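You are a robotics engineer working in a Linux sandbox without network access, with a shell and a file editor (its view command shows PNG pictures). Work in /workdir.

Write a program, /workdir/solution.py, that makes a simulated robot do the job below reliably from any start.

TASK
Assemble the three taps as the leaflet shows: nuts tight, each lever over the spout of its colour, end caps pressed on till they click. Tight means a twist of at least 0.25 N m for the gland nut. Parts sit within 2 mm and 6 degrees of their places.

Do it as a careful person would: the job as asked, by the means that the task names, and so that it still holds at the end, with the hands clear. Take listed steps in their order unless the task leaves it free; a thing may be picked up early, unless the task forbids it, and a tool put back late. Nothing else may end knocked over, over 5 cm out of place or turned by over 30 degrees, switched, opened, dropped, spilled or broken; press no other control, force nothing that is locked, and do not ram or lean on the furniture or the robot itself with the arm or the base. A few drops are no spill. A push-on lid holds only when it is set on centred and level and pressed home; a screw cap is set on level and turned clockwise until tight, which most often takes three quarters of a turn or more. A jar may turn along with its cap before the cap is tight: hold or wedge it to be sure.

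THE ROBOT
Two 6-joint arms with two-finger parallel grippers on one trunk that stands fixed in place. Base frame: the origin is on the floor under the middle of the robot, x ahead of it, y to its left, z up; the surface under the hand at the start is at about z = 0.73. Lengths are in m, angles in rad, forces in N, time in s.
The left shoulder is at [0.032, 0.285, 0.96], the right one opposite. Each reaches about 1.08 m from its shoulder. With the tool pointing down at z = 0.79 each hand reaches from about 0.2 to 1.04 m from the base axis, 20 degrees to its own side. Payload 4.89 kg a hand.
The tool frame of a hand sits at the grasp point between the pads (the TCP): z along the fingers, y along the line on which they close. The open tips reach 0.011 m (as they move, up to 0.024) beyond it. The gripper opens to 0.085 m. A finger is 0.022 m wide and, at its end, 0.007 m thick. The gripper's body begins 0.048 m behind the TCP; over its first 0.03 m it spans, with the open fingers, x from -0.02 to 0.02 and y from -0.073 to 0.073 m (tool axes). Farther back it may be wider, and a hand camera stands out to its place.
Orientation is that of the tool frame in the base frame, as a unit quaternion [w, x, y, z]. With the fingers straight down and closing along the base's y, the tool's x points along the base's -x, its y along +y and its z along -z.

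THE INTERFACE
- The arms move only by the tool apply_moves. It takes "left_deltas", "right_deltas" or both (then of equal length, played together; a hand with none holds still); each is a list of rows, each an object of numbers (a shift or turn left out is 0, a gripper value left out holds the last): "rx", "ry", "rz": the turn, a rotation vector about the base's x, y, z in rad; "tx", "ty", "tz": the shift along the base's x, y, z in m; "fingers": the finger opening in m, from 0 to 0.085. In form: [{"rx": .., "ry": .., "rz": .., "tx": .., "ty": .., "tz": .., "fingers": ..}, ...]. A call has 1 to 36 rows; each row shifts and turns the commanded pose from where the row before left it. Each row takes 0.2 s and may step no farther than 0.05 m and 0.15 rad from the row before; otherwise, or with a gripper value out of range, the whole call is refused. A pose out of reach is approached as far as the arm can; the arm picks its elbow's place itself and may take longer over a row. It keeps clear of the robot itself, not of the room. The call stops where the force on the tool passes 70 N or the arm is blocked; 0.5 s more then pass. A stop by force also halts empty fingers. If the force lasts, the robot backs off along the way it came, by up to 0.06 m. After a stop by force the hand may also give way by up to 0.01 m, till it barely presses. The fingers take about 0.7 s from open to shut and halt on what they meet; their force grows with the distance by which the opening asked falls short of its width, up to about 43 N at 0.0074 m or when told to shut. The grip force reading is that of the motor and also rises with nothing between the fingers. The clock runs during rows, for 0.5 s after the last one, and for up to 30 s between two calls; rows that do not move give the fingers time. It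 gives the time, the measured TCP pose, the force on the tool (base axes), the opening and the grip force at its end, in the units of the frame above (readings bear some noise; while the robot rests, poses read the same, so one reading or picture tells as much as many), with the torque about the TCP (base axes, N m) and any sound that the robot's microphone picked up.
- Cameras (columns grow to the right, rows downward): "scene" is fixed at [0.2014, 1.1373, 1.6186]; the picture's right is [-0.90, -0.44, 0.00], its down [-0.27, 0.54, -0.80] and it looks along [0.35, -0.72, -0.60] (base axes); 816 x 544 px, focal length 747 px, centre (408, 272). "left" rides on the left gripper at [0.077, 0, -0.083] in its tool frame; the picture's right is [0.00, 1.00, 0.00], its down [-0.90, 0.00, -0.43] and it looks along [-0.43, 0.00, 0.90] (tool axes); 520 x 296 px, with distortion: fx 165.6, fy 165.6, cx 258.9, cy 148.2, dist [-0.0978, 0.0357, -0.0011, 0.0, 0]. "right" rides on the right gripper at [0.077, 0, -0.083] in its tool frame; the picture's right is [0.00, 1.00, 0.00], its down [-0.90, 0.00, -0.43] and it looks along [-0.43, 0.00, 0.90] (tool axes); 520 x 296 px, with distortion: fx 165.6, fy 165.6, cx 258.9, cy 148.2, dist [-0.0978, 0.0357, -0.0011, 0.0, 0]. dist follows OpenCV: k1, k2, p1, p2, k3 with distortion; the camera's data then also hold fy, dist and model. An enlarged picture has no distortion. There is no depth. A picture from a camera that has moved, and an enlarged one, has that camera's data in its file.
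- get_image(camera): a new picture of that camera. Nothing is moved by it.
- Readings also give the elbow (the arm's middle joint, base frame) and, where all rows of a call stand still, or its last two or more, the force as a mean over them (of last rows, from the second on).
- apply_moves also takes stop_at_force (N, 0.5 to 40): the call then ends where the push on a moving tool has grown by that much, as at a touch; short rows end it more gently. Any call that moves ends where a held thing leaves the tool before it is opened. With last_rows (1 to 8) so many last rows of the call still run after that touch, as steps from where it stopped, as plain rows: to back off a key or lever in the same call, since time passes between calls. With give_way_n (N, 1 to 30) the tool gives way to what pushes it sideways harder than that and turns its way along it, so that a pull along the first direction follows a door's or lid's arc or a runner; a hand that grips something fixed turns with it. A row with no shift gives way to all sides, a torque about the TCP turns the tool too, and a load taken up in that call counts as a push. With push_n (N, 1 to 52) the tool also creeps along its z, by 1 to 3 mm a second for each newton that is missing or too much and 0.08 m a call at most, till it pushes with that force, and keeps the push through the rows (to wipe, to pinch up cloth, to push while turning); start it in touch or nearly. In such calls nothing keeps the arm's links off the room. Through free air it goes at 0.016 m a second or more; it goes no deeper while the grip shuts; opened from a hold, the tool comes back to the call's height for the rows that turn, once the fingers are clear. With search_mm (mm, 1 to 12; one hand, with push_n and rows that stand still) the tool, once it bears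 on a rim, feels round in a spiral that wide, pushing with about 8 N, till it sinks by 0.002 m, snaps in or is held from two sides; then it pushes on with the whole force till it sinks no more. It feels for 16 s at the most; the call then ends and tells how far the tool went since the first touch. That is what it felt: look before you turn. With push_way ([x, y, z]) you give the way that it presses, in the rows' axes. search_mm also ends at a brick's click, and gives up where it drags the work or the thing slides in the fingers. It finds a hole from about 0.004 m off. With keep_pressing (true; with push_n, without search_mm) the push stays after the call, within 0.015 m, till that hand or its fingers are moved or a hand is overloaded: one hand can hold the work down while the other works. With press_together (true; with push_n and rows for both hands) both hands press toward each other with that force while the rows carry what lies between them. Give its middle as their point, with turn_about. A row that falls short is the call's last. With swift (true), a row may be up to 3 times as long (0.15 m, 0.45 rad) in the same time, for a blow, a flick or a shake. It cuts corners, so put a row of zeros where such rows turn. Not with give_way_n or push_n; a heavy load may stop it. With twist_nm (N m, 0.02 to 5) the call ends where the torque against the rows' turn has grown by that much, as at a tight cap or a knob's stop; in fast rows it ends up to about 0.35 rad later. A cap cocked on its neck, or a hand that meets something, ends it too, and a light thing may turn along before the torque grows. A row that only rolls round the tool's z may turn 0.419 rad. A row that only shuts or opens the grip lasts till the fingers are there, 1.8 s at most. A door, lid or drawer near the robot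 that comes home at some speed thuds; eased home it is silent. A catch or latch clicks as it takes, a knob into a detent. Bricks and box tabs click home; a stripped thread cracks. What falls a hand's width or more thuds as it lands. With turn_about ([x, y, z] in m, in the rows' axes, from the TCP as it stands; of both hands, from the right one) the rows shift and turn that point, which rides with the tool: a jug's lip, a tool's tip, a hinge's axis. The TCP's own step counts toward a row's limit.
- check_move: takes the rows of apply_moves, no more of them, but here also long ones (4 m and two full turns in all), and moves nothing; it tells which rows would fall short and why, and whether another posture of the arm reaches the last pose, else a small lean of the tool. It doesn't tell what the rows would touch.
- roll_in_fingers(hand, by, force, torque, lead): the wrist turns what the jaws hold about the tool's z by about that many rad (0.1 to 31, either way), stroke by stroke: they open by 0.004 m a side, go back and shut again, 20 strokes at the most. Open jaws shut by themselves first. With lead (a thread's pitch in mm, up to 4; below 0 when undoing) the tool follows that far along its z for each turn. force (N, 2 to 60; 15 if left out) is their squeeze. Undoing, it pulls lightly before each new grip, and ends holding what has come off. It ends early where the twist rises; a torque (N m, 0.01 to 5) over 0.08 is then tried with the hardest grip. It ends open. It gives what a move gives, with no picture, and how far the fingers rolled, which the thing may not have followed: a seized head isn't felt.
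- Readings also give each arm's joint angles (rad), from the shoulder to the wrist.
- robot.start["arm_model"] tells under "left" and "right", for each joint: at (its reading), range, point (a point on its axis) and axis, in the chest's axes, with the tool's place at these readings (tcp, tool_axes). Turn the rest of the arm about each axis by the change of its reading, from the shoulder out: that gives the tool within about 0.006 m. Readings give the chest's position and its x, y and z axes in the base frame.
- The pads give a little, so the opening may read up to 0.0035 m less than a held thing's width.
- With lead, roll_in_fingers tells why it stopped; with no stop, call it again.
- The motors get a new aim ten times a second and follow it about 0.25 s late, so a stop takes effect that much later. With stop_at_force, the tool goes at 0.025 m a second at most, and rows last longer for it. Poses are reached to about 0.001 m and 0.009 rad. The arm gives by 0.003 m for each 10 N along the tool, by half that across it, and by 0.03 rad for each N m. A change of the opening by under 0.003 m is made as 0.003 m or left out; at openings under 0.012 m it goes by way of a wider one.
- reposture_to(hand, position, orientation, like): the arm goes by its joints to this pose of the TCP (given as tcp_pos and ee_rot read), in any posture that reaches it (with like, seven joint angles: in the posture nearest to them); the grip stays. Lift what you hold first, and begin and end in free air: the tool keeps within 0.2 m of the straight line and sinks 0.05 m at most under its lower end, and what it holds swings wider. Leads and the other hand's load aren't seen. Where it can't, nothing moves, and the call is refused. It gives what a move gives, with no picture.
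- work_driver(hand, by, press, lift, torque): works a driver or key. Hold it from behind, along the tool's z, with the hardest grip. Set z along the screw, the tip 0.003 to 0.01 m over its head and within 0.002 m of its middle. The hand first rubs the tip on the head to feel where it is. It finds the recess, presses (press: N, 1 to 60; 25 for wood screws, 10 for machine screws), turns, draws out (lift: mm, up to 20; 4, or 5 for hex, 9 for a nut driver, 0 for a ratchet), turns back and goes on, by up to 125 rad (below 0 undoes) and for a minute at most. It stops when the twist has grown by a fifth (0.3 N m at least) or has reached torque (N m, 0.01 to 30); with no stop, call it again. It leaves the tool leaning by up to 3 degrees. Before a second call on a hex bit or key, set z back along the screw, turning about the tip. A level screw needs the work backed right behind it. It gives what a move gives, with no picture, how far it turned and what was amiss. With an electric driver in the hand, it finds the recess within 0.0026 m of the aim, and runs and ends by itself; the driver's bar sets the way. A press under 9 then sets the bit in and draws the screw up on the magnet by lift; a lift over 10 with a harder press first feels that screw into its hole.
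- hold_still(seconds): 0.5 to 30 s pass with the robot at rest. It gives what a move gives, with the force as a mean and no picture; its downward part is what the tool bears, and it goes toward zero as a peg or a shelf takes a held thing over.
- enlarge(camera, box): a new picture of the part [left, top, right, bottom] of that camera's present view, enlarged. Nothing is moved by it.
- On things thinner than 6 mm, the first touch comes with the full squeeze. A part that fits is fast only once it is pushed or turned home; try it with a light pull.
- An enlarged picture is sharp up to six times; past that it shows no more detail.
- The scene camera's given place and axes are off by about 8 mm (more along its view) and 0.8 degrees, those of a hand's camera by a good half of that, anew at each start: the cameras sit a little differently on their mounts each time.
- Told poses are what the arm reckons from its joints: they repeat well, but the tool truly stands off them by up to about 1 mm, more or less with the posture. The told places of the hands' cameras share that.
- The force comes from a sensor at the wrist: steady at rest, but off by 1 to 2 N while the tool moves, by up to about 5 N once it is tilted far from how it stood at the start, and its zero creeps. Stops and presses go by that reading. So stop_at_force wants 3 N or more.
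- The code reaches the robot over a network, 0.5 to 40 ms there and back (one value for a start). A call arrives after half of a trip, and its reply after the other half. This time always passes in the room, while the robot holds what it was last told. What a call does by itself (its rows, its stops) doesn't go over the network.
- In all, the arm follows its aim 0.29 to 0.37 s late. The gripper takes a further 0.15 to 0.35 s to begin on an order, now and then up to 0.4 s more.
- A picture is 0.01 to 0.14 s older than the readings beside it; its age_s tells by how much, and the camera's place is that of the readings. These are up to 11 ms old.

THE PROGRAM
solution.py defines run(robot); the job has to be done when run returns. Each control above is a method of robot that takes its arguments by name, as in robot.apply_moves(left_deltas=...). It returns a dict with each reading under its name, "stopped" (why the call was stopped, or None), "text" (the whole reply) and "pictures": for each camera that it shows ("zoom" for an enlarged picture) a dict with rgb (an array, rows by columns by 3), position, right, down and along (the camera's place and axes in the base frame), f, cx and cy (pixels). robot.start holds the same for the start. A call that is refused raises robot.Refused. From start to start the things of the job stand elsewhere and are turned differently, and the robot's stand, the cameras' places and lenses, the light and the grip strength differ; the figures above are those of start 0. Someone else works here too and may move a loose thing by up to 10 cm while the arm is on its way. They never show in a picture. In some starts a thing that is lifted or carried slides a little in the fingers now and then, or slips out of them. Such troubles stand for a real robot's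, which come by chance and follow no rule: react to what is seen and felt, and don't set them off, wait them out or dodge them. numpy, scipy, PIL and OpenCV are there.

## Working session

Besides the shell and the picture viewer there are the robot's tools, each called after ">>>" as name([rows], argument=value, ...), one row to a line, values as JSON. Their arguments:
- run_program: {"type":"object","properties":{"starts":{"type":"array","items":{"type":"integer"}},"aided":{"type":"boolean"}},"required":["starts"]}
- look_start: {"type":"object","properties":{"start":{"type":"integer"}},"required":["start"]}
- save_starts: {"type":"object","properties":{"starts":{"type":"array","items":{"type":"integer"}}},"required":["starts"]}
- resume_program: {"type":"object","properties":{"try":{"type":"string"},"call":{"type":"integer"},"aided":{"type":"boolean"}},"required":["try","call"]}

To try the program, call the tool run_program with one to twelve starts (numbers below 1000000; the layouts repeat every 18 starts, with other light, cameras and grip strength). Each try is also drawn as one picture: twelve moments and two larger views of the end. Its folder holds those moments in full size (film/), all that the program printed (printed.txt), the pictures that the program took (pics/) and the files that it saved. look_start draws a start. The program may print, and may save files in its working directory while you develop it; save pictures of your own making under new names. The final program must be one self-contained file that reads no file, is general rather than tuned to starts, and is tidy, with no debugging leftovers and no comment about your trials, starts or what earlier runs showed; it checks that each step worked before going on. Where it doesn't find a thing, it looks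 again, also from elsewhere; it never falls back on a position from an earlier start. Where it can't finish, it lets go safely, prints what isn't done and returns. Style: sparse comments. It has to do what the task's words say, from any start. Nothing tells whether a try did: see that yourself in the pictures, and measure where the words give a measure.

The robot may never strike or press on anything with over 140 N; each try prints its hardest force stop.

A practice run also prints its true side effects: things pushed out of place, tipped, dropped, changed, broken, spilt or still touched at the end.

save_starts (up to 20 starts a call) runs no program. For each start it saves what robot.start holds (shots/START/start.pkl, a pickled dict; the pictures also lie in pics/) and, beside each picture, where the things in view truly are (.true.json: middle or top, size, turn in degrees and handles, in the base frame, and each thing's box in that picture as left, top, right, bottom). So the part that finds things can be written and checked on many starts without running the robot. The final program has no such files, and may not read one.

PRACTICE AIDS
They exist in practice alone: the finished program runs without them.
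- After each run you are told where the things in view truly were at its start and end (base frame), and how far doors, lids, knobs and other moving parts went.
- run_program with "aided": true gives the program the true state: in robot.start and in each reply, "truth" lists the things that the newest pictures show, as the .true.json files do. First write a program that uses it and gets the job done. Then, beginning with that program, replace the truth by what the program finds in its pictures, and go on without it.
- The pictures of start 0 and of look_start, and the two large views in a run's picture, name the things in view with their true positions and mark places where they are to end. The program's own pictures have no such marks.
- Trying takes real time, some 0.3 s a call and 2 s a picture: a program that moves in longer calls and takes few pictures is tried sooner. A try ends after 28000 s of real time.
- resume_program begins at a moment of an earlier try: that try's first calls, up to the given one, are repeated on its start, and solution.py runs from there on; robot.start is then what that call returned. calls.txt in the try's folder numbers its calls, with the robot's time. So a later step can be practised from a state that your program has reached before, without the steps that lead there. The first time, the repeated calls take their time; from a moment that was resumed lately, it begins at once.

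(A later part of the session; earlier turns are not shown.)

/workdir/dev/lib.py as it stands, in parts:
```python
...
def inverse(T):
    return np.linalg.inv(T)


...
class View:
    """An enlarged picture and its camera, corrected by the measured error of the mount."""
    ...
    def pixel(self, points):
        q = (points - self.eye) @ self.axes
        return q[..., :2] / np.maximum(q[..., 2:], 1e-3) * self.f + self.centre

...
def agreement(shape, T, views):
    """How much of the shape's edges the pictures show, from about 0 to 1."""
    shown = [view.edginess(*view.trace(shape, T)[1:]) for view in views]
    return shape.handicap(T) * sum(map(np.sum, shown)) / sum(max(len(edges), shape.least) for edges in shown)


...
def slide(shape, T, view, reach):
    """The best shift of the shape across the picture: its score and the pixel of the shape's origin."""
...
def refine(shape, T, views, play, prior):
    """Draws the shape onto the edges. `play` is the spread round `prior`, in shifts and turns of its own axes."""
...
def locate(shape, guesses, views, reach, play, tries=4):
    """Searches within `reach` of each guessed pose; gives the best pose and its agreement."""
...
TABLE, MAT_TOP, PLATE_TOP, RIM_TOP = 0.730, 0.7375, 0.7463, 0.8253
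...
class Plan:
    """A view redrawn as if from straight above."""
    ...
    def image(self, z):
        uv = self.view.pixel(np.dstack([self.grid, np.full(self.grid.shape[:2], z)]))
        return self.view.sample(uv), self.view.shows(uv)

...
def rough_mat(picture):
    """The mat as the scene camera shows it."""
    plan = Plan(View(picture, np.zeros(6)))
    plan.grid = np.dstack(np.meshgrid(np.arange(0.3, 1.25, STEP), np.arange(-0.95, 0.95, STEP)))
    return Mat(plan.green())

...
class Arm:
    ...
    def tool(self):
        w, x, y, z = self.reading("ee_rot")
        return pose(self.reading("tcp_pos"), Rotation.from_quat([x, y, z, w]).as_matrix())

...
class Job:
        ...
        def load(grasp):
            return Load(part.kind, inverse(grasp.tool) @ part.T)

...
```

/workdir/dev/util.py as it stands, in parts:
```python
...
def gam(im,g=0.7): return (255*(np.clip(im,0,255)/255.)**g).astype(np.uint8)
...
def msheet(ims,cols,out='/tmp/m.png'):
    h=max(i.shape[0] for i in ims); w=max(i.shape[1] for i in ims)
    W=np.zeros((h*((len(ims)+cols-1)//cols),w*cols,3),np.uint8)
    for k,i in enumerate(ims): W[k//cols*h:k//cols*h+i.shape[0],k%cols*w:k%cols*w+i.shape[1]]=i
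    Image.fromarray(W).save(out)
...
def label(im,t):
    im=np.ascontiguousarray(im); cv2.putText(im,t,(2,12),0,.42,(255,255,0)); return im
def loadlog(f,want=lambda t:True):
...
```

```bash
cd /workdir && for f in runs/02[0-5]_start*/trace.txt; do grep -H -B2 -E "left the tool|slipped|leaves" $f | grep -E "left the tool|slipped|leaves" | cut -c1-230 | sed 's/trace.txt://; s/runs\///'; done | head -70
```

```text
022_start146/   363     {'fingers': 0.025} tcp [703.3 555.5 762.9] F [-0.7  0.   0.2] o 26.9 g 6 ['stopped in row 1 (left hand): the held thing left the tool; the commanded pose is now the measured one']
022_start155/   401     {'fingers': 0.025} tcp [993.8 491.9 764.1] F [0.3 0.  1.4] o 26.2 g 3 ['stopped in row 1 (left hand): the held thing left the tool; the commanded pose is now the measured one']
022_start155/  1143     move z 777.1 F [ 1.8  0.2 -0.9] o 26.2 g 0 ['stopped in row 5 (right hand): the held thing left the tool; the commanded pose is now the measured one']
022_start155/  1273     move z 916.5 F [ 0.  -0.3  0.5] o 5.7 g 2 ['heard: thud', 'stopped in row 11 (left hand): the held thing left the tool; the commanded pose is now the measured one']
022_start155/  1273 TROUBLE Trouble('the left arm was stopped: stopped in row 11 (left hand): the held thing left the tool; the commanded pose is now the measured one') 
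023_start150/   353     move z 870.6 F [ 0.6 -0.2  0.2] o 0.0 g 17 ['heard: thud', 'stopped in row 15 (left hand): the held thing left the tool; the commanded pose is now the measured one']
023_start150/   353 TROUBLE Trouble('the left arm was stopped: stopped in row 15 (left hand): the held thing left the tool; the commanded pose is now the measured one') 
023_start150/   600     {'stop_at_force': 12} z 749.6 F [ 0.2 -0.7 -0.4] o 24.3 g 0 ['stopped in row 4 (left hand): the held thing left the tool; the commanded pose is now the measured one']
023_start150/   741     move z 915.4 F [ 0.1  0.1 -0.1] o 25.2 g 0 ['heard: thud', 'stopped in row 16 (left hand): the held thing left the tool; the commanded pose is now the measured one']
023_start150/   741 TROUBLE Trouble('the left arm was stopped: stopped in row 16 (left hand): the held thing left the tool; the commanded pose is now the measured one') 
023_start152/   388     {'stop_at_force': 12} z 747.3 F [ 0.   0.8 -0.5] o 25.1 g 0 ['stopped in row 3 (left hand): the held thing left the tool; the commanded pose is now the measured one']
023_start153/   300     move z 870.3 F [-0.1 -0.3  0.3] o 0.0 g 32 ['heard: thud', 'stopped in row 16 (left hand): the held thing left the tool; the commanded pose is now the measured one']
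023_start153/   300 TROUBLE Trouble('the left arm was stopped: stopped in row 16 (left hand): the held thing left the tool; the commanded pose is now the measured one') 
023_start153/  1425     move z 880.5 F [-1.1  0.5  0.4] o 0.0 g 16 ['heard: thud', 'stopped in row 5 (left hand): the held thing left the tool; the commanded pose is now the measured one']
023_start153/  1425 TROUBLE Trouble('the left arm was stopped: stopped in row 5 (left hand): the held thing left the tool; the commanded pose is now the measured one') 
023_start154/   426     {'fingers': 0.025} tcp [883.8 359.3 763.4] F [-0.2  0.2  0.3] o 26.4 g 4 ['stopped in row 1 (left hand): the held thing left the tool; the commanded pose is now the measured one']
023_start154/   428     {'stop_at_force': 12} z 751.1 F [ 0.1  0.1 -0.2] o 24.3 g 0 ['stopped in row 4 (left hand): the held thing left the tool; the commanded pose is now the measured one']
023_start154/   468     {'fingers': 0.025} tcp [883.7 357.6 764.2] F [-0.3  0.3  0.5] o 26.4 g 4 ['stopped in row 1 (left hand): the held thing left the tool; the commanded pose is now the measured one']
023_start158/  1184     move z 915.5 F [-0.3  0.  -0.3] o 0.0 g 19 ['heard: thud', 'stopped in row 12 (left hand): the held thing left the tool; the commanded pose is now the measured one']
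023_start158/  1184 TROUBLE Trouble('the left arm was stopped: stopped in row 12 (left hand): the held thing left the tool; the commanded pose is now the measured one') 
023_start160/   439     {'fingers': 0.025} tcp [864.3 618.4 763. ] F [0.8 0.1 0.3] o 34.8 g 0 ['stopped in row 1 (left hand): the held thing left the tool; the commanded pose is now the measured one']
023_start160/   473     {'fingers': 0.025} tcp [864.5 619.3 763. ] F [0.6 0.7 0. ] o 27.6 g 0 ['stopped in row 1 (left hand): the held thing left the tool; the commanded pose is now the measured one']
025_start162/  1300     move z 916.4 F [ 0.1 -0.7 -0.7] o 0.0 g 36 ['heard: thud', 'stopped in row 9 (left hand): the held thing left the tool; the commanded pose is now the measured one']
025_start162/  1300 TROUBLE Trouble('the left arm was stopped: stopped in row 9 (left hand): the held thing left the tool; the commanded pose is now the measured one') 
025_start165/  1016     move z 841.0 F [-0.2 -0.2  0.1] o 0.0 g 19 ['stopped in row 3 (left hand): the held thing left the tool; the commanded pose is now the measured one']
025_start165/  1016 TROUBLE Trouble('the left arm was stopped: stopped in row 3 (left hand): the held thing left the tool; the commanded pose is now the measured one') 
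025_start165/  1335     move z 916.3 F [ 0.3 -1.   0.7] o 0.0 g 19 ['heard: thud', 'stopped in row 12 (left hand): the held thing left the tool; the commanded pose is now the measured one']
025_start165/  1335 TROUBLE Trouble('the left arm was stopped: stopped in row 12 (left hand): the held thing left the tool; the commanded pose is now the measured one') 
025_start165/  1443     move z 915.8 F [-0.1  0.3  1. ] o 0.0 g 19 ['heard: thud', 'stopped in row 15 (left hand): the held thing left the tool; the commanded pose is now the measured one']
025_start165/  1443 TROUBLE Trouble('the left arm was stopped: stopped in row 15 (left hand): the held thing left the tool; the commanded pose is now the measured one') 
025_start168/  1494     move z 775.7 F [ 0.6  0.5 -0.8] o 0.0 g 23 ['stopped in row 9 (right hand): the held thing left the tool; the commanded pose is now the measured one']
025_start168/  1494 TROUBLE Trouble('the right arm was stopped: stopped in row 9 (right hand): the held thing left the tool; the commanded pose is now the measured one') 
025_start168/  1580     move z 915.5 F [-0.4 -1.  -0.4] o 0.0 g 23 ['heard: thud', 'stopped in row 12 (left hand): the held thing left the tool; the commanded pose is now the measured one']
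025_start168/  1580 TROUBLE Trouble('the left arm was stopped: stopped in row 12 (left hand): the held thing left the tool; the commanded pose is now the measured one') 
025_start170/   213     move z 872.1 F [-0.1 -0.1  0.2] o 0.0 g 24 ['heard: thud', 'stopped in row 5 (left hand): the held thing left the tool; the commanded pose is now the measured one']
025_start170/   213 TROUBLE Trouble('the left arm was stopped: stopped in row 5 (left hand): the held thing left the tool; the commanded pose is now the measured one') 
025_start170/  1618     move z 916.2 F [-0.2 -1.   1. ] o 0.0 g 27 ['heard: thud', 'stopped in row 11 (left hand): the held thing left the tool; the commanded pose is now the measured one']
025_start170/  1618 TROUBLE Trouble('the left arm was stopped: stopped in row 11 (left hand): the held thing left the tool; the commanded pose is now the measured one') 
025_start170/  1808     move z 772.2 F [0.3 2.  0. ] o 0.0 g 27 ['stopped in row 5 (right hand): the held thing left the tool; the commanded pose is now the measured one']
025_start170/  1808 TROUBLE Trouble('the right arm was stopped: stopped in row 5 (right hand): the held thing left the tool; the commanded pose is now the measured one') 
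025_start170/  1932     move z 914.7 F [ 0.1 -0.9  0.2] o 0.0 g 25 ['heard: thud', 'stopped in row 17 (left hand): the held thing left the tool; the commanded pose is now the measured one']
025_start170/  1932 TROUBLE Trouble('the left arm was stopped: stopped in row 17 (left hand): the held thing left the tool; the commanded pose is now the measured one') 
025_start174/   222     move z 870.7 F [-0.1 -0.2  0.5] o 0.0 g 31 ['heard: thud', 'stopped in row 12 (left hand): the held thing left the tool; the commanded pose is now the measured one']
025_start174/   222 TROUBLE Trouble('the left arm was stopped: stopped in row 12 (left hand): the held thing left the tool; the commanded pose is now the measured one') 
025_start174/   343     move z 789.4 F [ 0.3  0.2 -0.3] o 0.0 g 33 ['stopped in row 5 (left hand): the held thing left the tool; the commanded pose is now the measured one']
025_start174/  1150     move z 886.9 F [-0.2 -0.8  0.2] o 0.0 g 31 ['stopped in row 5 (left hand): the held thing left the tool; the commanded pose is now the measured one']
025_start174/  1150 TROUBLE Trouble('the left arm was stopped: stopped in row 5 (left hand): the held thing left the tool; the commanded pose is now the measured one') 
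025_start174/  1358     move z 915.5 F [ 0.  -0.8 -0.1] o 0.0 g 33 ['heard: thud', 'stopped in row 17 (left hand): the held thing left the tool; the commanded pose is now the measured one']
025_start174/  1358 TROUBLE Trouble('the left arm was stopped: stopped in row 17 (left hand): the held thing left the tool; the commanded pose is now the measured one') 
025_start186/   308     move z 870.2 F [0.3 0.6 0.2] o 0.0 g 26 ['heard: thud', 'stopped in row 8 (left hand): the held thing left the tool; the commanded pose is now the measured one']
025_start186/   308 TROUBLE Trouble('the left arm was stopped: stopped in row 8 (left hand): the held thing left the tool; the commanded pose is now the measured one') 
025_start186/   566     move z 914.6 F [ 0.7  0.5 -0.9] o 25.3 g 0 ['heard: thud', 'stopped in row 7 (left hand): the held thing left the tool; the commanded pose is now the measured one']
025_start186/   566 TROUBLE Trouble('the left arm was stopped: stopped in row 7 (left hand): the held thing left the tool; the commanded pose is now the measured one') 
025_start186/  1425     {'stop_at_force': 12} z 750.0 F [ 0.7  0.3 -0.6] o 0.0 g 26 ['stopped in row 4 (left hand): the held thing left the tool; the commanded pose is now the measured one']
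025_start189/   378     move z 914.5 F [ 0.8  0.6 -0.1] o 24.8 g 0 ['heard: thud', 'stopped in row 12 (left hand): the held thing left the tool; the commanded pose is now the measured one']
025_start189/   378 TROUBLE Trouble('the left arm was stopped: stopped in row 12 (left hand): the held thing left the tool; the commanded pose is now the measured one') 
```

```bash
cd /workdir && ls runs | tail -30 && cat dev/brief.py && cat dev/util.py
```

```text
018_start137
019_start134
020_start134
021_start134
022_start146
022_start155
023_start150
023_start151
023_start152
023_start153
023_start154
023_start156
023_start157
023_start158
023_start159
023_start160
023_start161
024_start150
025_start162
025_start163
025_start165
025_start166
025_start167
025_start168
025_start169
025_start170
025_start171
025_start174
025_start186
025_start189
import sys,re,glob
# brief.py RUN [pattern]: the notable lines of each start
pat=sys.argv[2] if len(sys.argv)>2 else r'TROUBLE|FAIL|SEARCH|SURVEY [1-9]|unloaded|FINISH|slid bar|set down|perched|Traceback|Error|left the|thud|crack'
for d in sorted(glob.glob(f'/workdir/runs/{sys.argv[1]}*/trace.txt')):
    print('==',d.split('/')[-2]); cur=''
    for l in open(d):
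        if 'MOUNT' in l: cur=' '.join(l.split('real')[0].split()[2:])
        if re.search(pat,l): print(' '.join(l.split())[:190],'<'+cur+'>')
import sys,pickle,json,glob,time; sys.path.insert(0,'/workdir/dev')
from lib import *
from PIL import Image
np.set_printoptions(precision=2,suppress=True,linewidth=160,legacy='1.25')
def revive(d):
    v=View.__new__(View); v.__dict__=dict(d); v.rgb=v.rgb.astype(np.float32); v.smooth=cv2.GaussianBlur(v.rgb,(0,0),0.8); v.fields={}; return v
def loadview(f,mount=np.zeros(6)):
    d=json.load(open(f[:-4]+'.json')); d['rgb']=np.array(Image.open(f).convert('RGB')); return View(d,mount)
def gam(im,g=0.7): return (255*(np.clip(im,0,255)/255.)**g).astype(np.uint8)
def overlay(v,items,scale=1,crop=None):
    im=gam(cv2.resize(v.rgb,None,fx=scale,fy=scale,interpolation=cv2.INTER_CUBIC))
    for sh,T in items:
        for u in (v.trace(sh,T)[1]+.5)*scale-.5:
            x,y=int(round(u[0])),int(round(u[1])); im[y:y+1+(scale>1.2),x:x+1+(scale>1.2)]=(255,0,0)
    if crop:
        c=int(np.clip(v.pixel(items[0][1][:3,3])[0]*scale,crop*scale/2,im.shape[1]-crop*scale/2)); im=im[:,c-int(crop*scale/2):c+int(crop*scale/2)]
    return im
def msheet(ims,cols,out='/tmp/m.png'):
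    h=max(i.shape[0] for i in ims); w=max(i.shape[1] for i in ims)
    W=np.zeros((h*((len(ims)+cols-1)//cols),w*cols,3),np.uint8)
    for k,i in enumerate(ims): W[k//cols*h:k//cols*h+i.shape[0],k%cols*w:k%cols*w+i.shape[1]]=i
    Image.fromarray(W).save(out)
def tilts(T,amounts=(12,24)):
    return [T]+[pose(T[:3,3],turn(a*DEG*along(k*math.pi/4))@T[:3,:3]) for a in amounts for k in range(8)]
def mkshape(d):
    s=Shape.__new__(Shape); s.__dict__=d; return s
def loadlog_old(f):
    out=[]
    for t,s,T,vs in pickle.load(open(f,'rb')):
        vs=[revive(v) for v in vs]
        for v in vs: v.hiders=[(mkshape(h),p) for h,p in v.hiders]
        out.append((t,mkshape(s),T,vs))
    return out
def label(im,t):
    im=np.ascontiguousarray(im); cv2.putText(im,t,(2,12),0,.42,(255,255,0)); return im
def loadlog(f,want=lambda t:True):
    out=[]
    with open(f,'rb') as h:
        while True:
            try: t,s,T,vs=pickle.load(h)
            except EOFError: break
            if not want(t): continue
            vs=[revive(v) for v in vs]
            for v in vs: v.hiders=[(mkshape(h_),p) for h_,p in v.hiders]
            out.append((t,mkshape(s),T,vs))
    return out
```

```bash
cd /workdir && grep -n -E "MOUNT lever|TROUBLE|SURVEY|SEARCH|colours|parts:|set down|pick" runs/025_start186/trace.txt | sed -n '1,200p' | awk -F: '$1>0' | cut -c1-200 | tail -62
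```

```text
237:   923   pick left facing -15 pitch 0 open 56 cost 0.01
253:  1086   pick right facing 15 pitch 0 open 51 cost 0.01
261:  1113   set down right collar [710.7 -92.1 743. ] tilt0 yaw27 s1.00 w-0.14 sh2.27
263:  1130   pick left facing -30 pitch 0 open 51 cost 0.01
277:  1207   pick right facing 30 pitch -9 open 51 cost 0.42
285:  1238   set down right collar [711.6 -92.4 743. ] tilt0 yaw27 s1.00 w-0.15 sh2.43
287:  1256   pick left facing -30 pitch 0 open 51 cost 0.01
300:  1308   pick right facing -1 pitch -54 open 51 cost 1.30
308:  1335   set down right collar [711.3 -92.4 743. ] tilt0 yaw27 s1.00 w0.02 sh0.95
310:  1353   pick left facing -30 pitch 0 open 51 cost 0.01
321:  1383 MOUNT lever 0  real 2041 cpu 284
323:  1390   pick left facing -34 pitch -9 open 40 cost 0.16
331:  1415   set down left lever [777.9 286.2 744. ] tilt0 yaw-100 s1.00 w-0.08 sh1.51
333:  1418   pick left facing -10 pitch 0 open 40 cost 0.00
337:  1425 TROUBLE Trouble('the lever is not in the hand as it was') 
341:  1430 SEARCH [795.8 283.9 775.3] 0
342:  1437 parts: 9 mat [841.3 195.3] [349.5 920.4] leaflet [-110.  360.]
352:  1437 MOUNT lever 0  real 2101 cpu 304
354:  1455   pick left facing -10 pitch 0 open 40 cost 0.00
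367:  1484 MOUNT lever 1  real 2140 cpu 306
368:  1484 TROUBLE Missing('the lever cannot be taken where it lies', array([ 0.9, -0.2,  0.7])) 
369:  1484 SEARCH [ 918.8 -230.8  743.7] 0
370:  1504 parts: 8 mat [841.3 195.3] [349.5 920.4] leaflet [-110.  360.]
379:  1504 MOUNT lever 1  real 2169 cpu 322
380:  1504 TROUBLE Missing('the lever cannot be taken where it lies', array([ 0.9, -0.2,  0.7])) 
381:  1504 SEARCH [ 918.2 -230.2  743.4] 1
382:  1526 parts: 8 mat [841.3 195.3] [349.5 920.4] leaflet [-110.  360.]
391:  1526 MOUNT lever 1  real 2203 cpu 343
392:  1526 TROUBLE Missing('the lever cannot be taken where it lies', array([ 0.9, -0.2,  0.7])) 
393:  1526 SEARCH [ 918.1 -229.8  743.4] 2
394:  1555 parts: 8 mat [841.3 195.3] [349.5 920.4] leaflet [-110.  360.]
403:  1555 MOUNT lever 1  real 2237 cpu 361
404:  1555 TROUBLE Missing('the lever cannot be taken where it lies', array([ 0.9, -0.2,  0.7])) 
406:  1586 SURVEY 3
407:  1650 parts: 16 mat [840.7 195.1] [351.1 922. ] leaflet [-110.  360.]
424:  1650 MOUNT lever 1  real 2381 cpu 451
425:  1650 TROUBLE Missing('the lever cannot be taken where it lies', array([ 0.9, -0.2,  0.7])) 
426:  1650 SEARCH [ 918.4 -230.6  743.5] 4
427:  1695 parts: 16 mat [840.7 195.1] [351.1 922. ] leaflet [-110.  360.]
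444:  1695 MOUNT lever 1  real 2421 cpu 470
445:  1695 TROUBLE Missing('the lever cannot be taken where it lies', array([ 0.9, -0.2,  0.7])) 
446:  1695 SEARCH [ 918.1 -229.8  743.4] 5
447:  1722 parts: 16 mat [840.7 195.1] [351.1 922. ] leaflet [-110.  360.]
464:  1722 MOUNT lever 1  real 2449 cpu 488
465:  1722 TROUBLE Missing('the lever cannot be taken where it lies', array([ 0.9, -0.2,  0.7])) 
466:  1722 SEARCH [ 918.4 -230.3  743.1] 6
467:  1746 parts: 15 mat [840.7 195.1] [351.1 922. ] leaflet [-110.  360.]
483:  1746 MOUNT lever 1  real 2476 cpu 504
484:  1746 TROUBLE Missing('no orange lever is to be seen') 
486:  1773 SURVEY 7
487:  1839 parts: 18 mat [839.9 195.3] [352.1 922.2] leaflet [-120.  350.]
506:  1839 MOUNT lever 1  real 2622 cpu 599
508:  1883   pick right facing 86 pitch 0 open 40 cost 0.13
516:  1904   set down right lever [ 707.6 -113.5  744. ] tilt0 yaw-64 s1.00 w0.42 sh2.02
518:  1921   pick left facing -154 pitch 0 open 40 cost 0.20
533:  1953 MOUNT lever 2  real 2702 cpu 606
535:  1958   pick left facing -99 pitch 0 open 40 cost 0.26
548:  1997   pick left facing -90 pitch 0 open 32 cost 0.12
563:  2032   pick left facing -30 pitch 0 open 32 cost 0.01
578:  2080   pick right facing 15 pitch 0 open 32 cost 0.00
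586:  2101   set down right end cap [ 708.  -113.8  742.9] tilt0 yaw25 s1.00 w-0.09 sh1.84
588:  2119   pick left facing -30 pitch 0 open 32 cost 0.02
```

```bash
cd /workdir && grep -E "slid bar|colours|calibrated" runs/025_start186/trace.txt | cut -c1-220; sed -n '370,378p;487,509p' runs/025_start186/trace.txt | cut -c1-150
```

```text
    80 calibrated left [  3.5   1.8 -10.8  -1.7   8.1  -1.4] [945.2  94.6 826.7 850.6  98.7 826.3 755.7 102.7 826.1]
    91 colours ['white', 'orange', 'blue'] [  1.1  40.6 -28.3] [-2.5 -0.3  0.5] taps [755.7 102.7 826.1 850.6  98.7 826.3 945.2  94.6 826.7]
   160 calibrated right [ 2.2 -1.3 -4.4 -4.2  4.5  2.6] [ 741.8 -237.6  737.8]
   251 calibrated left [  3.8   1.3 -10.8  -3.    6.8  -1. ] [696.7 120.5 823.7 791.9 121.3 824.6 887.1 122.1 825.4]
   251 slid bar [-65.7  24.2  -0. ] [791.9 121.3 824.6]
  1504 parts: 8 mat [841.3 195.3] [349.5 920.4] leaflet [-110.  360.]
  1504      lever [905.1 213.9 743.3] tilt0 yaw171 s1.06 w-0.35 sh1.59
  1504      lever [ 918.2 -230.2  743.4] tilt0 yaw-4 s0.88 w0.44 sh2.01
  1504      lever [664.1 420.4 742.2] tilt93 yaw177 s0.70 w0.01 sh1.09
  1504      lever [666.6 104.9 752.7] tilt0 yaw-6 s0.67 w0.02 sh1.06
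  1504      lever [660.7 223.6 743.1] tilt93 yaw180 s0.66 w0.01 sh1.15
  1504      end cap [688.7 197.5 742.7] tilt0 yaw0 s0.96 w0.00 sh3.00
  1504      end cap [733.9 -34.8 742.7] tilt0 yaw0 s0.92 w-0.00 sh2.35
  1504      end cap [ 742.3 -237.5  742.8] tilt0 yaw0 s0.88 w0.00 sh2.84
  1839 parts: 18 mat [839.9 195.3] [352.1 922.2] leaflet [-120.  350.]
  1839      lever [905.5 214.3 743.4] tilt0 yaw171 s1.08 w-0.39 sh1.53
  1839      lever [ 918.3 -230.3  743.4] tilt0 yaw-4 s0.92 w0.49 sh2.02
  1839      lever [914.8 157.4 752.7] tilt0 yaw91 s0.85 w-0.02 sh1.24
  1839      lever [662.2 151.8 752.8] tilt0 yaw98 s0.68 w-0.01 sh0.96
  1839      lever [788.4 153.8 759.8] tilt89 yaw67 s0.68 w-0.01 sh1.83
  1839      lever [709.5  98.6 759.7] tilt90 yaw63 s0.68 w-0.08 sh0.46
  1839      lever [666.6 104.9 752.7] tilt0 yaw-6 s0.67 w0.02 sh1.06
  1839      lever [659.6 511.4 746.5] tilt69 yaw-1 s0.66 w-0.02 sh1.30
  1839      lever [848.9  48.3 752.7] tilt0 yaw-82 s0.65 w-0.02 sh1.11
  1839      lever [648.7  14.8 744.5] tilt30 yaw8 s0.65 w-0.01 sh1.18
  1839      lever [ 624.4 -568.5  743.3] tilt23 yaw9 s0.65 w0.47 sh0.75
  1839      lever [521.2 398.1 743. ] tilt89 yaw-20 s0.63 w0.01 sh1.13
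  1839      lever [625.5  81.9 743.4] tilt113 yaw-1 s0.62 w-0.01 sh0.74
  1839      lever [655.  -85.6 742.4] tilt100 yaw180 s0.59 w0.02 sh1.25
  1839      lever [736.2 723.5 743.9] tilt90 yaw-165 s0.56 w0.01 sh1.10
  1839      end cap [735.5 -33.9 742.8] tilt0 yaw-0 s0.82 w0.01 sh2.43
  1839      end cap [688.4 197.3 742.7] tilt0 yaw0 s0.81 w0.01 sh2.58
  1839      end cap [ 742.3 -237.7  742.7] tilt0 yaw0 s0.79 w0.03 sh2.10
  1839 MOUNT lever 1  real 2622 cpu 599
  1883   measured lever [ 917.7 -230.8  744.2] tilt0 yaw-4 s0.96 w0.54 sh1.56 [0.78, 0.72] moved 0.9 
  1883   pick right facing 86 pitch 0 open 40 cost 0.13
  1889     {'stop_at_force': 5} tcp [ 918.7 -212.1  762.3] F [ 0.8 -1.   1.5] o 40.5 g 0 
```

```bash
cd /workdir && cat > /tmp/tab.py <<'EOF'
import sys; sys.path.insert(0,'/workdir/dev')
from util import *
ims=[]
for l in range(18):
    st=pickle.load(open(f'/workdir/shots/{l}/start.pkl','rb'))
    pic=st['pictures']['scene']
    plan=Plan(View(pic,np.zeros(6)))
    plan.grid=np.dstack(np.meshgrid(np.arange(0.1,1.3,0.005),np.arange(0.95,-0.95,-0.005)))
    im,valid=plan.image(TABLE)
    im=gam(im*valid[...,None])
    m=rough_mat(pic)
    for x in (0.3,0.4,0.5): im[::4,int((x-0.1)/0.005)]=(255,0,0)
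    ims.append(label(im,'%d near %.2f'%(l,m.T[0,3]-m.half[0])))
msheet(ims,6)
EOF
python3 /tmp/tab.py
```

```text
(no output)
```

View /tmp/m.png

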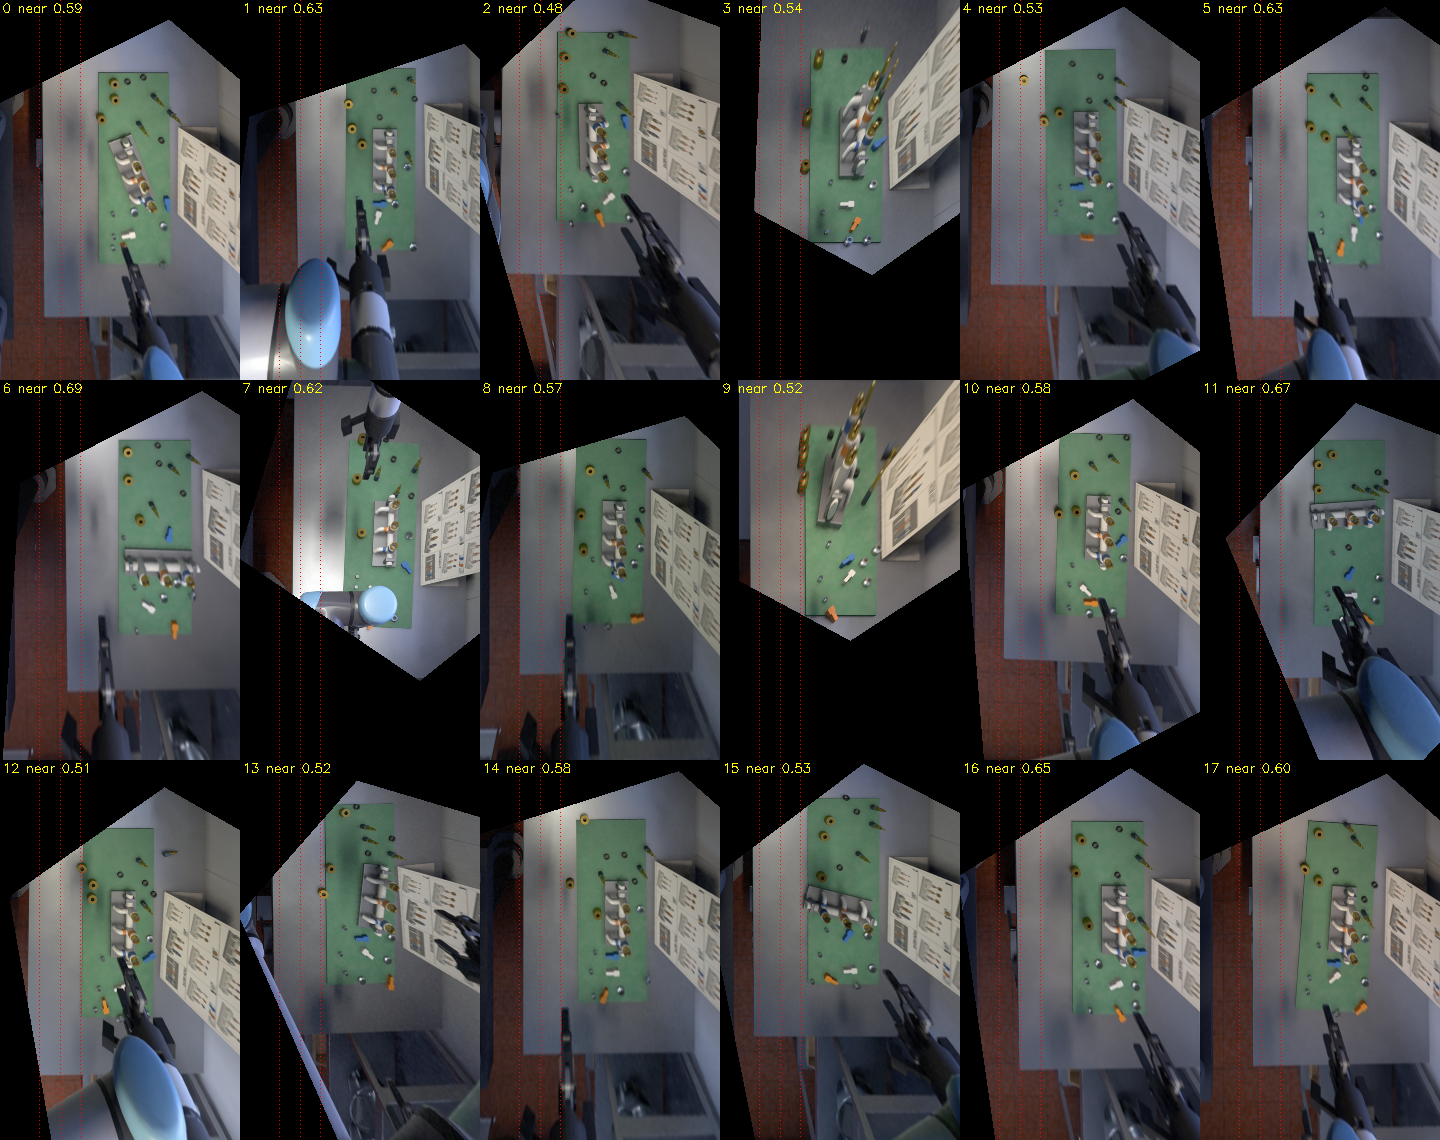

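```bash
cd /workdir && awk '$1>=200 && $1<=700' runs/025_start170/trace.txt | grep -E "measured|TROUBLE|pick|set down|MOUNT|SEARCH|colours|cartridge .*tilt(8|9)" | cut -c1-170 | head -50; grep -E "colours" runs/025_start170/trace.txt | cut -c1-220;  grep -m1 -E "parts:" runs/025_start170/trace.txt
```

```text
   200   measured cartridge [734.6 459.8 773.4] tilt0 yaw53 s1.02 w0.41 sh0.51 [0.52, 0.54] moved 0.2 
   200   pick left facing -30 pitch 0 open 29 cost 0.06
   213     move z 872.1 F [-0.1 -0.1  0.2] o 0.0 g 24 ['heard: thud', 'stopped in row 5 (left hand): the held thing left the tool; the commanded pose is now the measured 
   213 TROUBLE Trouble('the left arm was stopped: stopped in row 5 (left hand): the held thing left the tool; the commanded pose is now the measured one') 
   217 SEARCH [741.  448.2 926.3] 0
   224      cartridge [730.4 396.9 748.2] tilt93 yaw-120 s0.81 w0.40 sh2.62
   224 MOUNT cartridge 0  real 834 cpu 145
   252   measured cartridge [894.8 248.3 773.7] tilt0 yaw152 s1.09 w0.37 sh0.86 [0.66, 0.5] moved 0.9 
   252   pick left facing 30 pitch 0 open 29 cost 0.07
   285 MOUNT cartridge 1  real 874 cpu 148
   291   measured cartridge [927.3 496.7 774.3] tilt0 yaw3 s1.01 w0.43 sh0.54 [0.59, 0.46] moved 0.9 
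   291   pick left facing 45 pitch 0 open 29 cost 0.07
   332     {'push_n': 8, 'search_mm': 3} foot [ -0.1   1.7 -23.5] F [-0.2 -0.6  0.9] o 16.0 g 33 ['the left tool went since the first touch: [-0.0003, 0.0031, -0.0021]', 
   359     {'push_n': 8, 'search_mm': 3} foot [  2.3  -3.9 -29.2] F [0.3 0.  0.2] o 15.6 g 33 ['the left tool went since the first touch: [0.0009, -0.0051, -0.0049]', 'st
   364 MOUNT cartridge 2  real 954 cpu 152
   381   measured cartridge [732.  397.2 750.8] tilt89 yaw167 s1.28 w0.42 sh0.72 [0.64, 0.69] moved 0.9 
   403   measured cartridge [730.9 396.7 749.8] tilt89 yaw167 s0.87 w0.42 sh1.12 [0.5, 0.41] moved 1.2 
   423   measured cartridge [732.  397.  750.9] tilt89 yaw167 s1.25 w0.43 sh0.71 [0.64, 0.66] moved 1.2 
   444   measured cartridge [730.9 396.7 749.8] tilt89 yaw167 s0.91 w0.42 sh1.14 [0.51, 0.44] moved 1.2 
   463   measured cartridge [731.8 397.  750.9] tilt89 yaw167 s1.25 w0.43 sh0.70 [0.63, 0.67] moved 1.0 
   485   measured cartridge [730.9 396.7 749.8] tilt89 yaw167 s0.89 w0.38 sh1.13 [0.51, 0.42] moved 1.0 
   504   measured cartridge [732.  397.  750.8] tilt89 yaw167 s1.26 w0.42 sh0.71 [0.64, 0.68] moved 1.2 
   526   measured cartridge [730.9 396.8 749.2] tilt90 yaw-13 s0.92 w0.41 sh1.13 [0.52, 0.44] moved 1.2 
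   545   measured cartridge [731.8 396.7 751.1] tilt89 yaw-13 s1.28 w0.42 sh0.65 [0.64, 0.68] moved 1.1 
   566   measured cartridge [730.8 396.8 749.9] tilt89 yaw-13 s0.92 w0.36 sh1.19 [0.52, 0.43] moved 1.1 
   566 TROUBLE Missing('the cartridge cannot be taken where it lies', array([0.7, 0.4, 0.7])) 
   566 SEARCH [730.8 396.8 749.9] 0
   580      cartridge [734.1 397.4 746.8] tilt94 yaw-14 s0.56 w0.31 sh0.55
   580 MOUNT cartridge 2  real 1132 cpu 196
   604   measured cartridge [730.8 397.3 749.8] tilt91 yaw170 s0.93 w0.35 sh1.49 [0.51, 0.45] moved 3.1 
   623   measured cartridge [731.9 396.9 750.9] tilt89 yaw167 s1.29 w0.40 sh0.64 [0.66, 0.68] moved 0.9 
   644   measured cartridge [730.8 396.4 750.2] tilt89 yaw167 s0.89 w0.42 sh1.17 [0.52, 0.4] moved 1.2 
   644   pick left facing -104 pitch -54 open 29 cost 1.46
   669   set down left cartridge [656.9 402.1 773.9] tilt0 yaw-64 s1.13 w0.36 sh0.63
   674   measured cartridge [655.8 401.9 773.2] tilt0 yaw-62 s1.07 w0.43 sh0.96 [0.59, 0.53] moved 1.2 
   674   pick left facing -0 pitch 0 open 29 cost 0.00
    87 colours ['white', 'orange', 'blue'] [ -0.2  39.5 -24.6] [-4.8 -4.1 -3.7] taps [794.6 284.7 826.  792.5 189.7 826.  790.4  94.7 826. ]
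    87 parts: 10 mat [758.9 189.8] [357.3 924.7] leaflet [-230.  240.]
```

```bash
cd /workdir && python3 dev/brief.py 025_start167 'held|TROUBLE|pick|unloaded|MOUNT end' | grep "end cap" | head -20; cat dev/show.py
```

```text
1515 MOUNT end cap 0 real 2145 cpu 275 <end cap 0>
1521 pick left facing -45 pitch 0 open 32 cost 0.01 <end cap 0>
1529 held [-0.7 0.7 25.4] d [-0.9 0.7 -0. ] tilt 0.7 score 0.55 <end cap 0>
1535 held [-3.5 2.9 25.4] d [-2.8 2.2 -0. ] tilt 0.7 score 0.35 <end cap 0>
1535 TROUBLE Trouble('the end cap is not in the hand as it was') <end cap 0>
1550 unloaded [781.5 409. 763.9] <end cap 0>
1563 MOUNT end cap 0 real 2189 cpu 284 <end cap 0>
1574 pick left facing -15 pitch 0 open 32 cost 0.02 <end cap 0>
1582 held [-1.1 0.7 25. ] d [-0.6 0.7 -0.4] tilt 0.4 score 0.70 <end cap 0>
1587 held [-0.9 0.6 24.7] d [ 0.2 -0.1 -0.3] tilt 0.7 score 0.66 <end cap 0>
1603 MOUNT end cap 1 real 2226 cpu 286 <end cap 1>
1609 pick left facing -45 pitch 0 open 32 cost 0.01 <end cap 1>
1617 held [ 0.1 0.8 26.6] d [-1. 0.8 0.1] tilt 0.7 score 0.54 <end cap 1>
1624 held [ 0.1 0.8 26.6] d [ 0. -0. -0.] tilt 1.5 score 0.59 <end cap 1>
1640 MOUNT end cap 2 real 2265 cpu 288 <end cap 2>
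1662 pick right facing 15 pitch 0 open 32 cost 0.01 <end cap 2>
1678 held [ 0.3 0.2 25.2] d [ 0.1 0.2 -0.2] tilt 0.1 score 0.62 <end cap 2>
1681 held [ 0.4 0.2 25. ] d [ 0.1 -0. -0.1] tilt 0.2 score 0.58 <end cap 2>
1705 pick left facing -30 pitch 0 open 32 cost 0.02 <end cap 2>
1713 held [ 0.1 0.6 25.2] d [-1.1 0.6 -0.2] tilt 0.5 score 0.63 <end cap 2>
import sys,re; sys.path.insert(0,'/workdir/dev')
from util import *
run,pat=sys.argv[1:3]; a=int(sys.argv[3]) if len(sys.argv)>3 else 0; n=int(sys.argv[4]) if len(sys.argv)>4 else 12
L=loadlog(glob.glob(f'/workdir/runs/{run}*/log.pkl')[0],lambda t:re.search(pat,t))
ims=[]
for k,(t,s,T,vs) in enumerate(L):
    for v in vs: ims.append((k,t,s,T,v))
print(len(L),len(ims))
ims=[label(overlay(v,[(s,T)],1,330),f'{k} {t}') for k,t,s,T,v in (ims[a:a+n] if a+n else ims[a:])]
msheet(ims,4)
```

```bash
cd /workdir && python3 dev/show.py 025_start167 'held end' 0 12
```

```text
10 10
```

View /tmp/m.png

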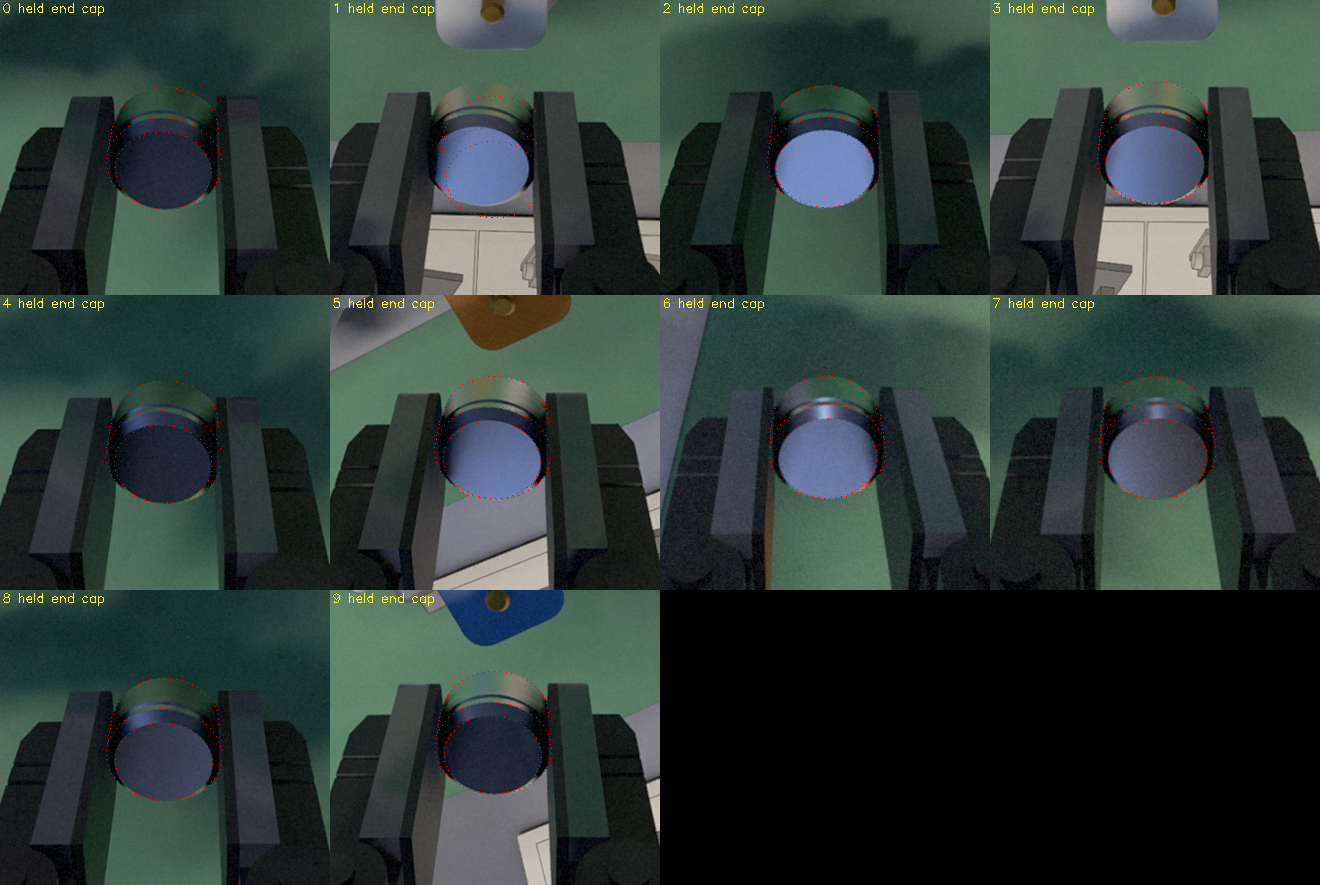

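```bash
cd /workdir && sed -n '/^def edge_field/,$p' src/20_vision.py
```

```text
def edge_field(image, valid=None):
    """Complex picture: the size is near 1 on a clear edge, the angle twice that of its normal."""
    image = cv2.GaussianBlur(image, (0, 0), 0.8)
    slope = (cv2.Sobel(image, -1, 1, 0) + 1j * cv2.Sobel(image, -1, 0, 1)) / 8
    square, energy = (slope * slope).sum(2), (np.abs(slope) ** 2).sum(2)
    parts = cv2.GaussianBlur(np.dstack([square.real, square.imag, energy]).astype(np.float32), (0, 0), 0.8)
    grain = np.percentile(parts[..., 2] if valid is None else parts[..., 2][valid], 35)
    floor = 2.5 * grain + 0.3 + 0.15 * cv2.GaussianBlur(parts[..., 2], (0, 0), 3)
    return ((parts[..., 0] + 1j * parts[..., 1]) / (parts[..., 2] + floor)).astype(np.complex64)


def doubled(normals):
    return ((normals[:, 0] - 1j * normals[:, 1]) ** 2).astype(np.complex64)


def agreement(shape, T, views):
    """How much of the shape's edges the pictures show, from about 0 to 1."""
    shown = [view.edginess(*view.trace(shape, T)[1:]) for view in views]
    return shape.handicap(T) * sum(map(np.sum, shown)) / sum(max(len(edges), shape.least) for edges in shown)


def showing_through(shape, T, views, cover):
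    """The same for just those edges that the cover, a shape with its pose, would hide."""
    shown = []
    for view in views:
        points, uv, normals = view.trace(shape, T)
        shown += [*view.edginess(uv, normals)[~unhidden(points, view.eye, [cover])]]
    return sum(shown) / max(len(shown), 10)


def slide(shape, T, view, reach):
    """The best shift of the shape across the picture: its score and the pixel of the shape's origin."""
    scale = view.scale(T[:3, 3])
    shrink = max(1, round(scale * 0.55 * MM))
    field = view.field(shrink)
    _, uv, normals = view.trace(shape, T)
    origin = view.pixel(T[:3, 3])
    if len(uv) < shape.least / 2:
        return 0.0, origin
    stride = 1 + len(uv) // 160
    u, v = np.rint((uv[::stride] + 0.5) / shrink - 0.5).astype(int).T
    span = math.ceil(reach * scale / shrink)
    windows = np.lib.stride_tricks.sliding_window_view(np.pad(field, span + 1), (2 * span + 1,) * 2)
    scores = np.tensordot(doubled(normals[::stride]), windows[v + 1, u + 1], 1).real
    row, column = np.unravel_index(scores.argmax(), scores.shape)
    return scores.max() / max(len(u), shape.least / stride), origin + shrink * np.array([column - span, row - span])


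def nearest_edges(view, uv, normals, span):
    """For each point, the distance along its normal to the likeliest edge, and that edge's weight."""
    steps = np.arange(-span - 2, span + 3)
    line = uv[:, None] + steps[:, None] * normals[:, None]
    sideways = normals[:, None, ::-1] * [1, -1]
    colours = sum(view.sample(line + k * sideways) for k in (-3, -1.5, 0, 1.5, 3)) / 5
    slope = np.linalg.norm(colours[:, 2:] - colours[:, :-2], axis=2) / 2
    before, at, after = slope[:, :-2], slope[:, 1:-1], slope[:, 2:]
    merit = np.sqrt(at) * ((at >= before) & (at > after)) * np.exp(-0.7 * (steps[2:-2] / span) ** 2)
    pick = np.arange(len(uv)), merit.argmax(1)
    fraction = 0.5 * (before[pick] - after[pick]) / np.minimum(before[pick] - 2 * at[pick] + after[pick], -1e-6)
    weight = (merit[pick] > 0) * at[pick] ** 2 / (at[pick] ** 2 + 9)
    return steps[2:-2][pick[1]] + np.clip(fraction, -0.5, 0.5), weight


def refine(shape, T, views, play, prior):
    """Draws the shape onto the edges. `play` is the spread round `prior`, in shifts and turns of its own axes."""
    for span in (1.0, 0.8, 0.6, 0.5, 0.4, 0.3, 0.3, 0.3):
        rows, gaps, weights = [], [], []
        for view in views:
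            points, uv, normals = view.trace(shape, T)
            if not len(uv):
                continue
            scale = view.scale(T[:3, 3])
            gap, weight = nearest_edges(view, uv, normals, max(2, round(span * MM * scale)))
            q = (points - view.eye) @ view.axes
            pull = np.c_[normals, -(normals * q[:, :2]).sum(1) / q[:, 2]] * view.f / q[:, 2:] @ view.axes.T
            rows.append(np.c_[pull @ T[:3, :3], np.cross(points - T[:3, 3], pull) @ T[:3, :3]])
            gaps.append(gap)
            weights.append(weight)
        if not rows:
            break
        rows, gaps, weights = np.vstack(rows), np.concatenate(gaps), np.concatenate(weights)
        offset = inverse(T) @ prior
        back = np.r_[offset[:3, 3], turn_vector(offset)]
        stiffness = np.diag(1 / np.square(play))
        step = np.zeros(6)
        for softness in (12, 6, 3):
            w = 0.1 * weights / (1 + ((gaps - rows @ step) / (softness * span * 0.7)) ** 2)
            step = np.linalg.solve(rows.T @ (rows * w[:, None]) + stiffness, rows.T @ (w * gaps) + stiffness @ back)
        T = T @ pose(step[:3], turn(step[3:]))
    return T


def locate(shape, guesses, views, reach, play, tries=4):
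    """Searches within `reach` of each guessed pose; gives the best pose and its agreement."""
    starts = []
    for guess in guesses:
        normal = guess[:3, :3] @ np.diag(np.square(0.5 * MM / np.array(play[:3]))) @ guess[:3, :3].T
        score, target = 0.0, normal @ guess[:3, 3]
        for view in views:
            share, uv = slide(shape, guess, view, reach)
            ray = view.ray(uv) / np.linalg.norm(view.ray(uv))
            across = np.eye(3) - np.outer(ray, ray)
            score, normal, target = score + share, normal + across, target + across @ view.eye
        starts.append((score * shape.handicap(guess), pose(np.linalg.solve(normal, target), guess[:3, :3]), guess))
    starts.sort(key=lambda start: -start[0])
    fits = [refine(shape, T, views, play, guess) for _, T, guess in starts[:tries]]
    scores = [agreement(shape, T, views) for T in fits]
    return fits[int(np.argmax(scores))], max(scores)


class MountFit:
    """Solves for the error of a camera's mount, and for the places of the marks that it sees from many sides."""

    def __init__(self, marks, mount):
        self.marks, self.mount, self.views, self.sights = marks, mount.copy(), [], []
        self.places = self.guessed = np.array([T[:3, 3] for _, T in marks])

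    def misfit(self, x):
        errors = [x[:6] / np.r_[0.003, 0.003, 0.006, [0.5 * DEG] * 3], (x[6:] - self.guessed.ravel()) / 0.015]
        for index, view, uv in self.sights:
            view.remount(x[:6])
            place = x[6:].reshape(-1, 3)[index]
            error = (view.pixel(place) - uv) / view.scale(place) / (0.25 * MM)
            errors.append(error / (1 + error @ error / 16) ** 0.25)
        return np.concatenate(errors)

    def add(self, views, reach=0.015):
        for index, view in views:
            view.remount(self.mount)
            (shape, T), ray = self.marks[index], self.places[index] - view.eye
            guesses = [pose(view.eye + ray * (1 + further / np.linalg.norm(ray)), T[:3, :3])
                       for further in np.linspace(-1.2, 1.2, 7) * reach]
            T, score = locate(shape, guesses, [view], reach, [0.02] * 3 + [0.01] * 3, 3)
            if score > 0.35:
                self.sights.append((index, view, view.pixel(T[:3, 3])))
        self.views += views
        x = least_squares(self.misfit, np.r_[self.mount, self.places.ravel()], x_scale=MM).x
        self.mount, self.places = x[:6], x[6:].reshape(-1, 3)

    def holds(self):
        """Goes through all the views once more; tells whether they agree."""
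        views, self.views, self.sights = self.views, [], []
        self.add(views, 0.0015)
        errors = np.abs(self.misfit(np.r_[self.mount, self.places.ravel()])[6 + self.places.size:])
        return len(self.sights) >= 4 * len(self.marks) and np.percentile(errors, 80) < 2
```

```bash
cd /workdir && cat > /tmp/t.py <<'EOF'
import sys; sys.path.insert(0,'/workdir/dev')
from util import *
L=loadlog(glob.glob('/workdir/runs/025_start167/log.pkl')[0],lambda t:t.startswith('held end'))
t,s,T0,v0=L[0]; held=inverse(v0[0].tool)@T0
t,s,T1,v1=L[1]; v=v1[0]
g=v.tool@held
play=[0.01, 0.01, 0.0008, 0.02, 0.02, 0.05]
print('prior',agreement(s,g,[v]))
T=refine(s,g,[v],play,g); print('refine',agreement(s,T,[v]),(inverse(v.tool)@T)[:3,3]*1000)
for r in (0.001,0.002,0.008):
    T,sc=locate(s,[g],[v],r,play); print(r,sc,(inverse(v.tool)@T)[:3,3]*1000, slide(s,g,v,r), v.pixel(g[:3,3]))
EOF
python3 /tmp/t.py
```

```text
prior 0.57844025
refine 0.58411795 [-0.7   0.82 25.22]
0.001 0.58411795 [-0.7   0.82 25.22] (0.42328966, array([261.75, 123.61])) [261.75 126.61]
0.002 0.34239963 [-3.3   2.9  25.28] (0.44077888, array([273.75, 138.61])) [261.75 126.61]
0.008 0.34798008 [-3.54  2.93 25.39] (0.44713363, array([273.75, 141.61])) [261.75 126.61]
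```

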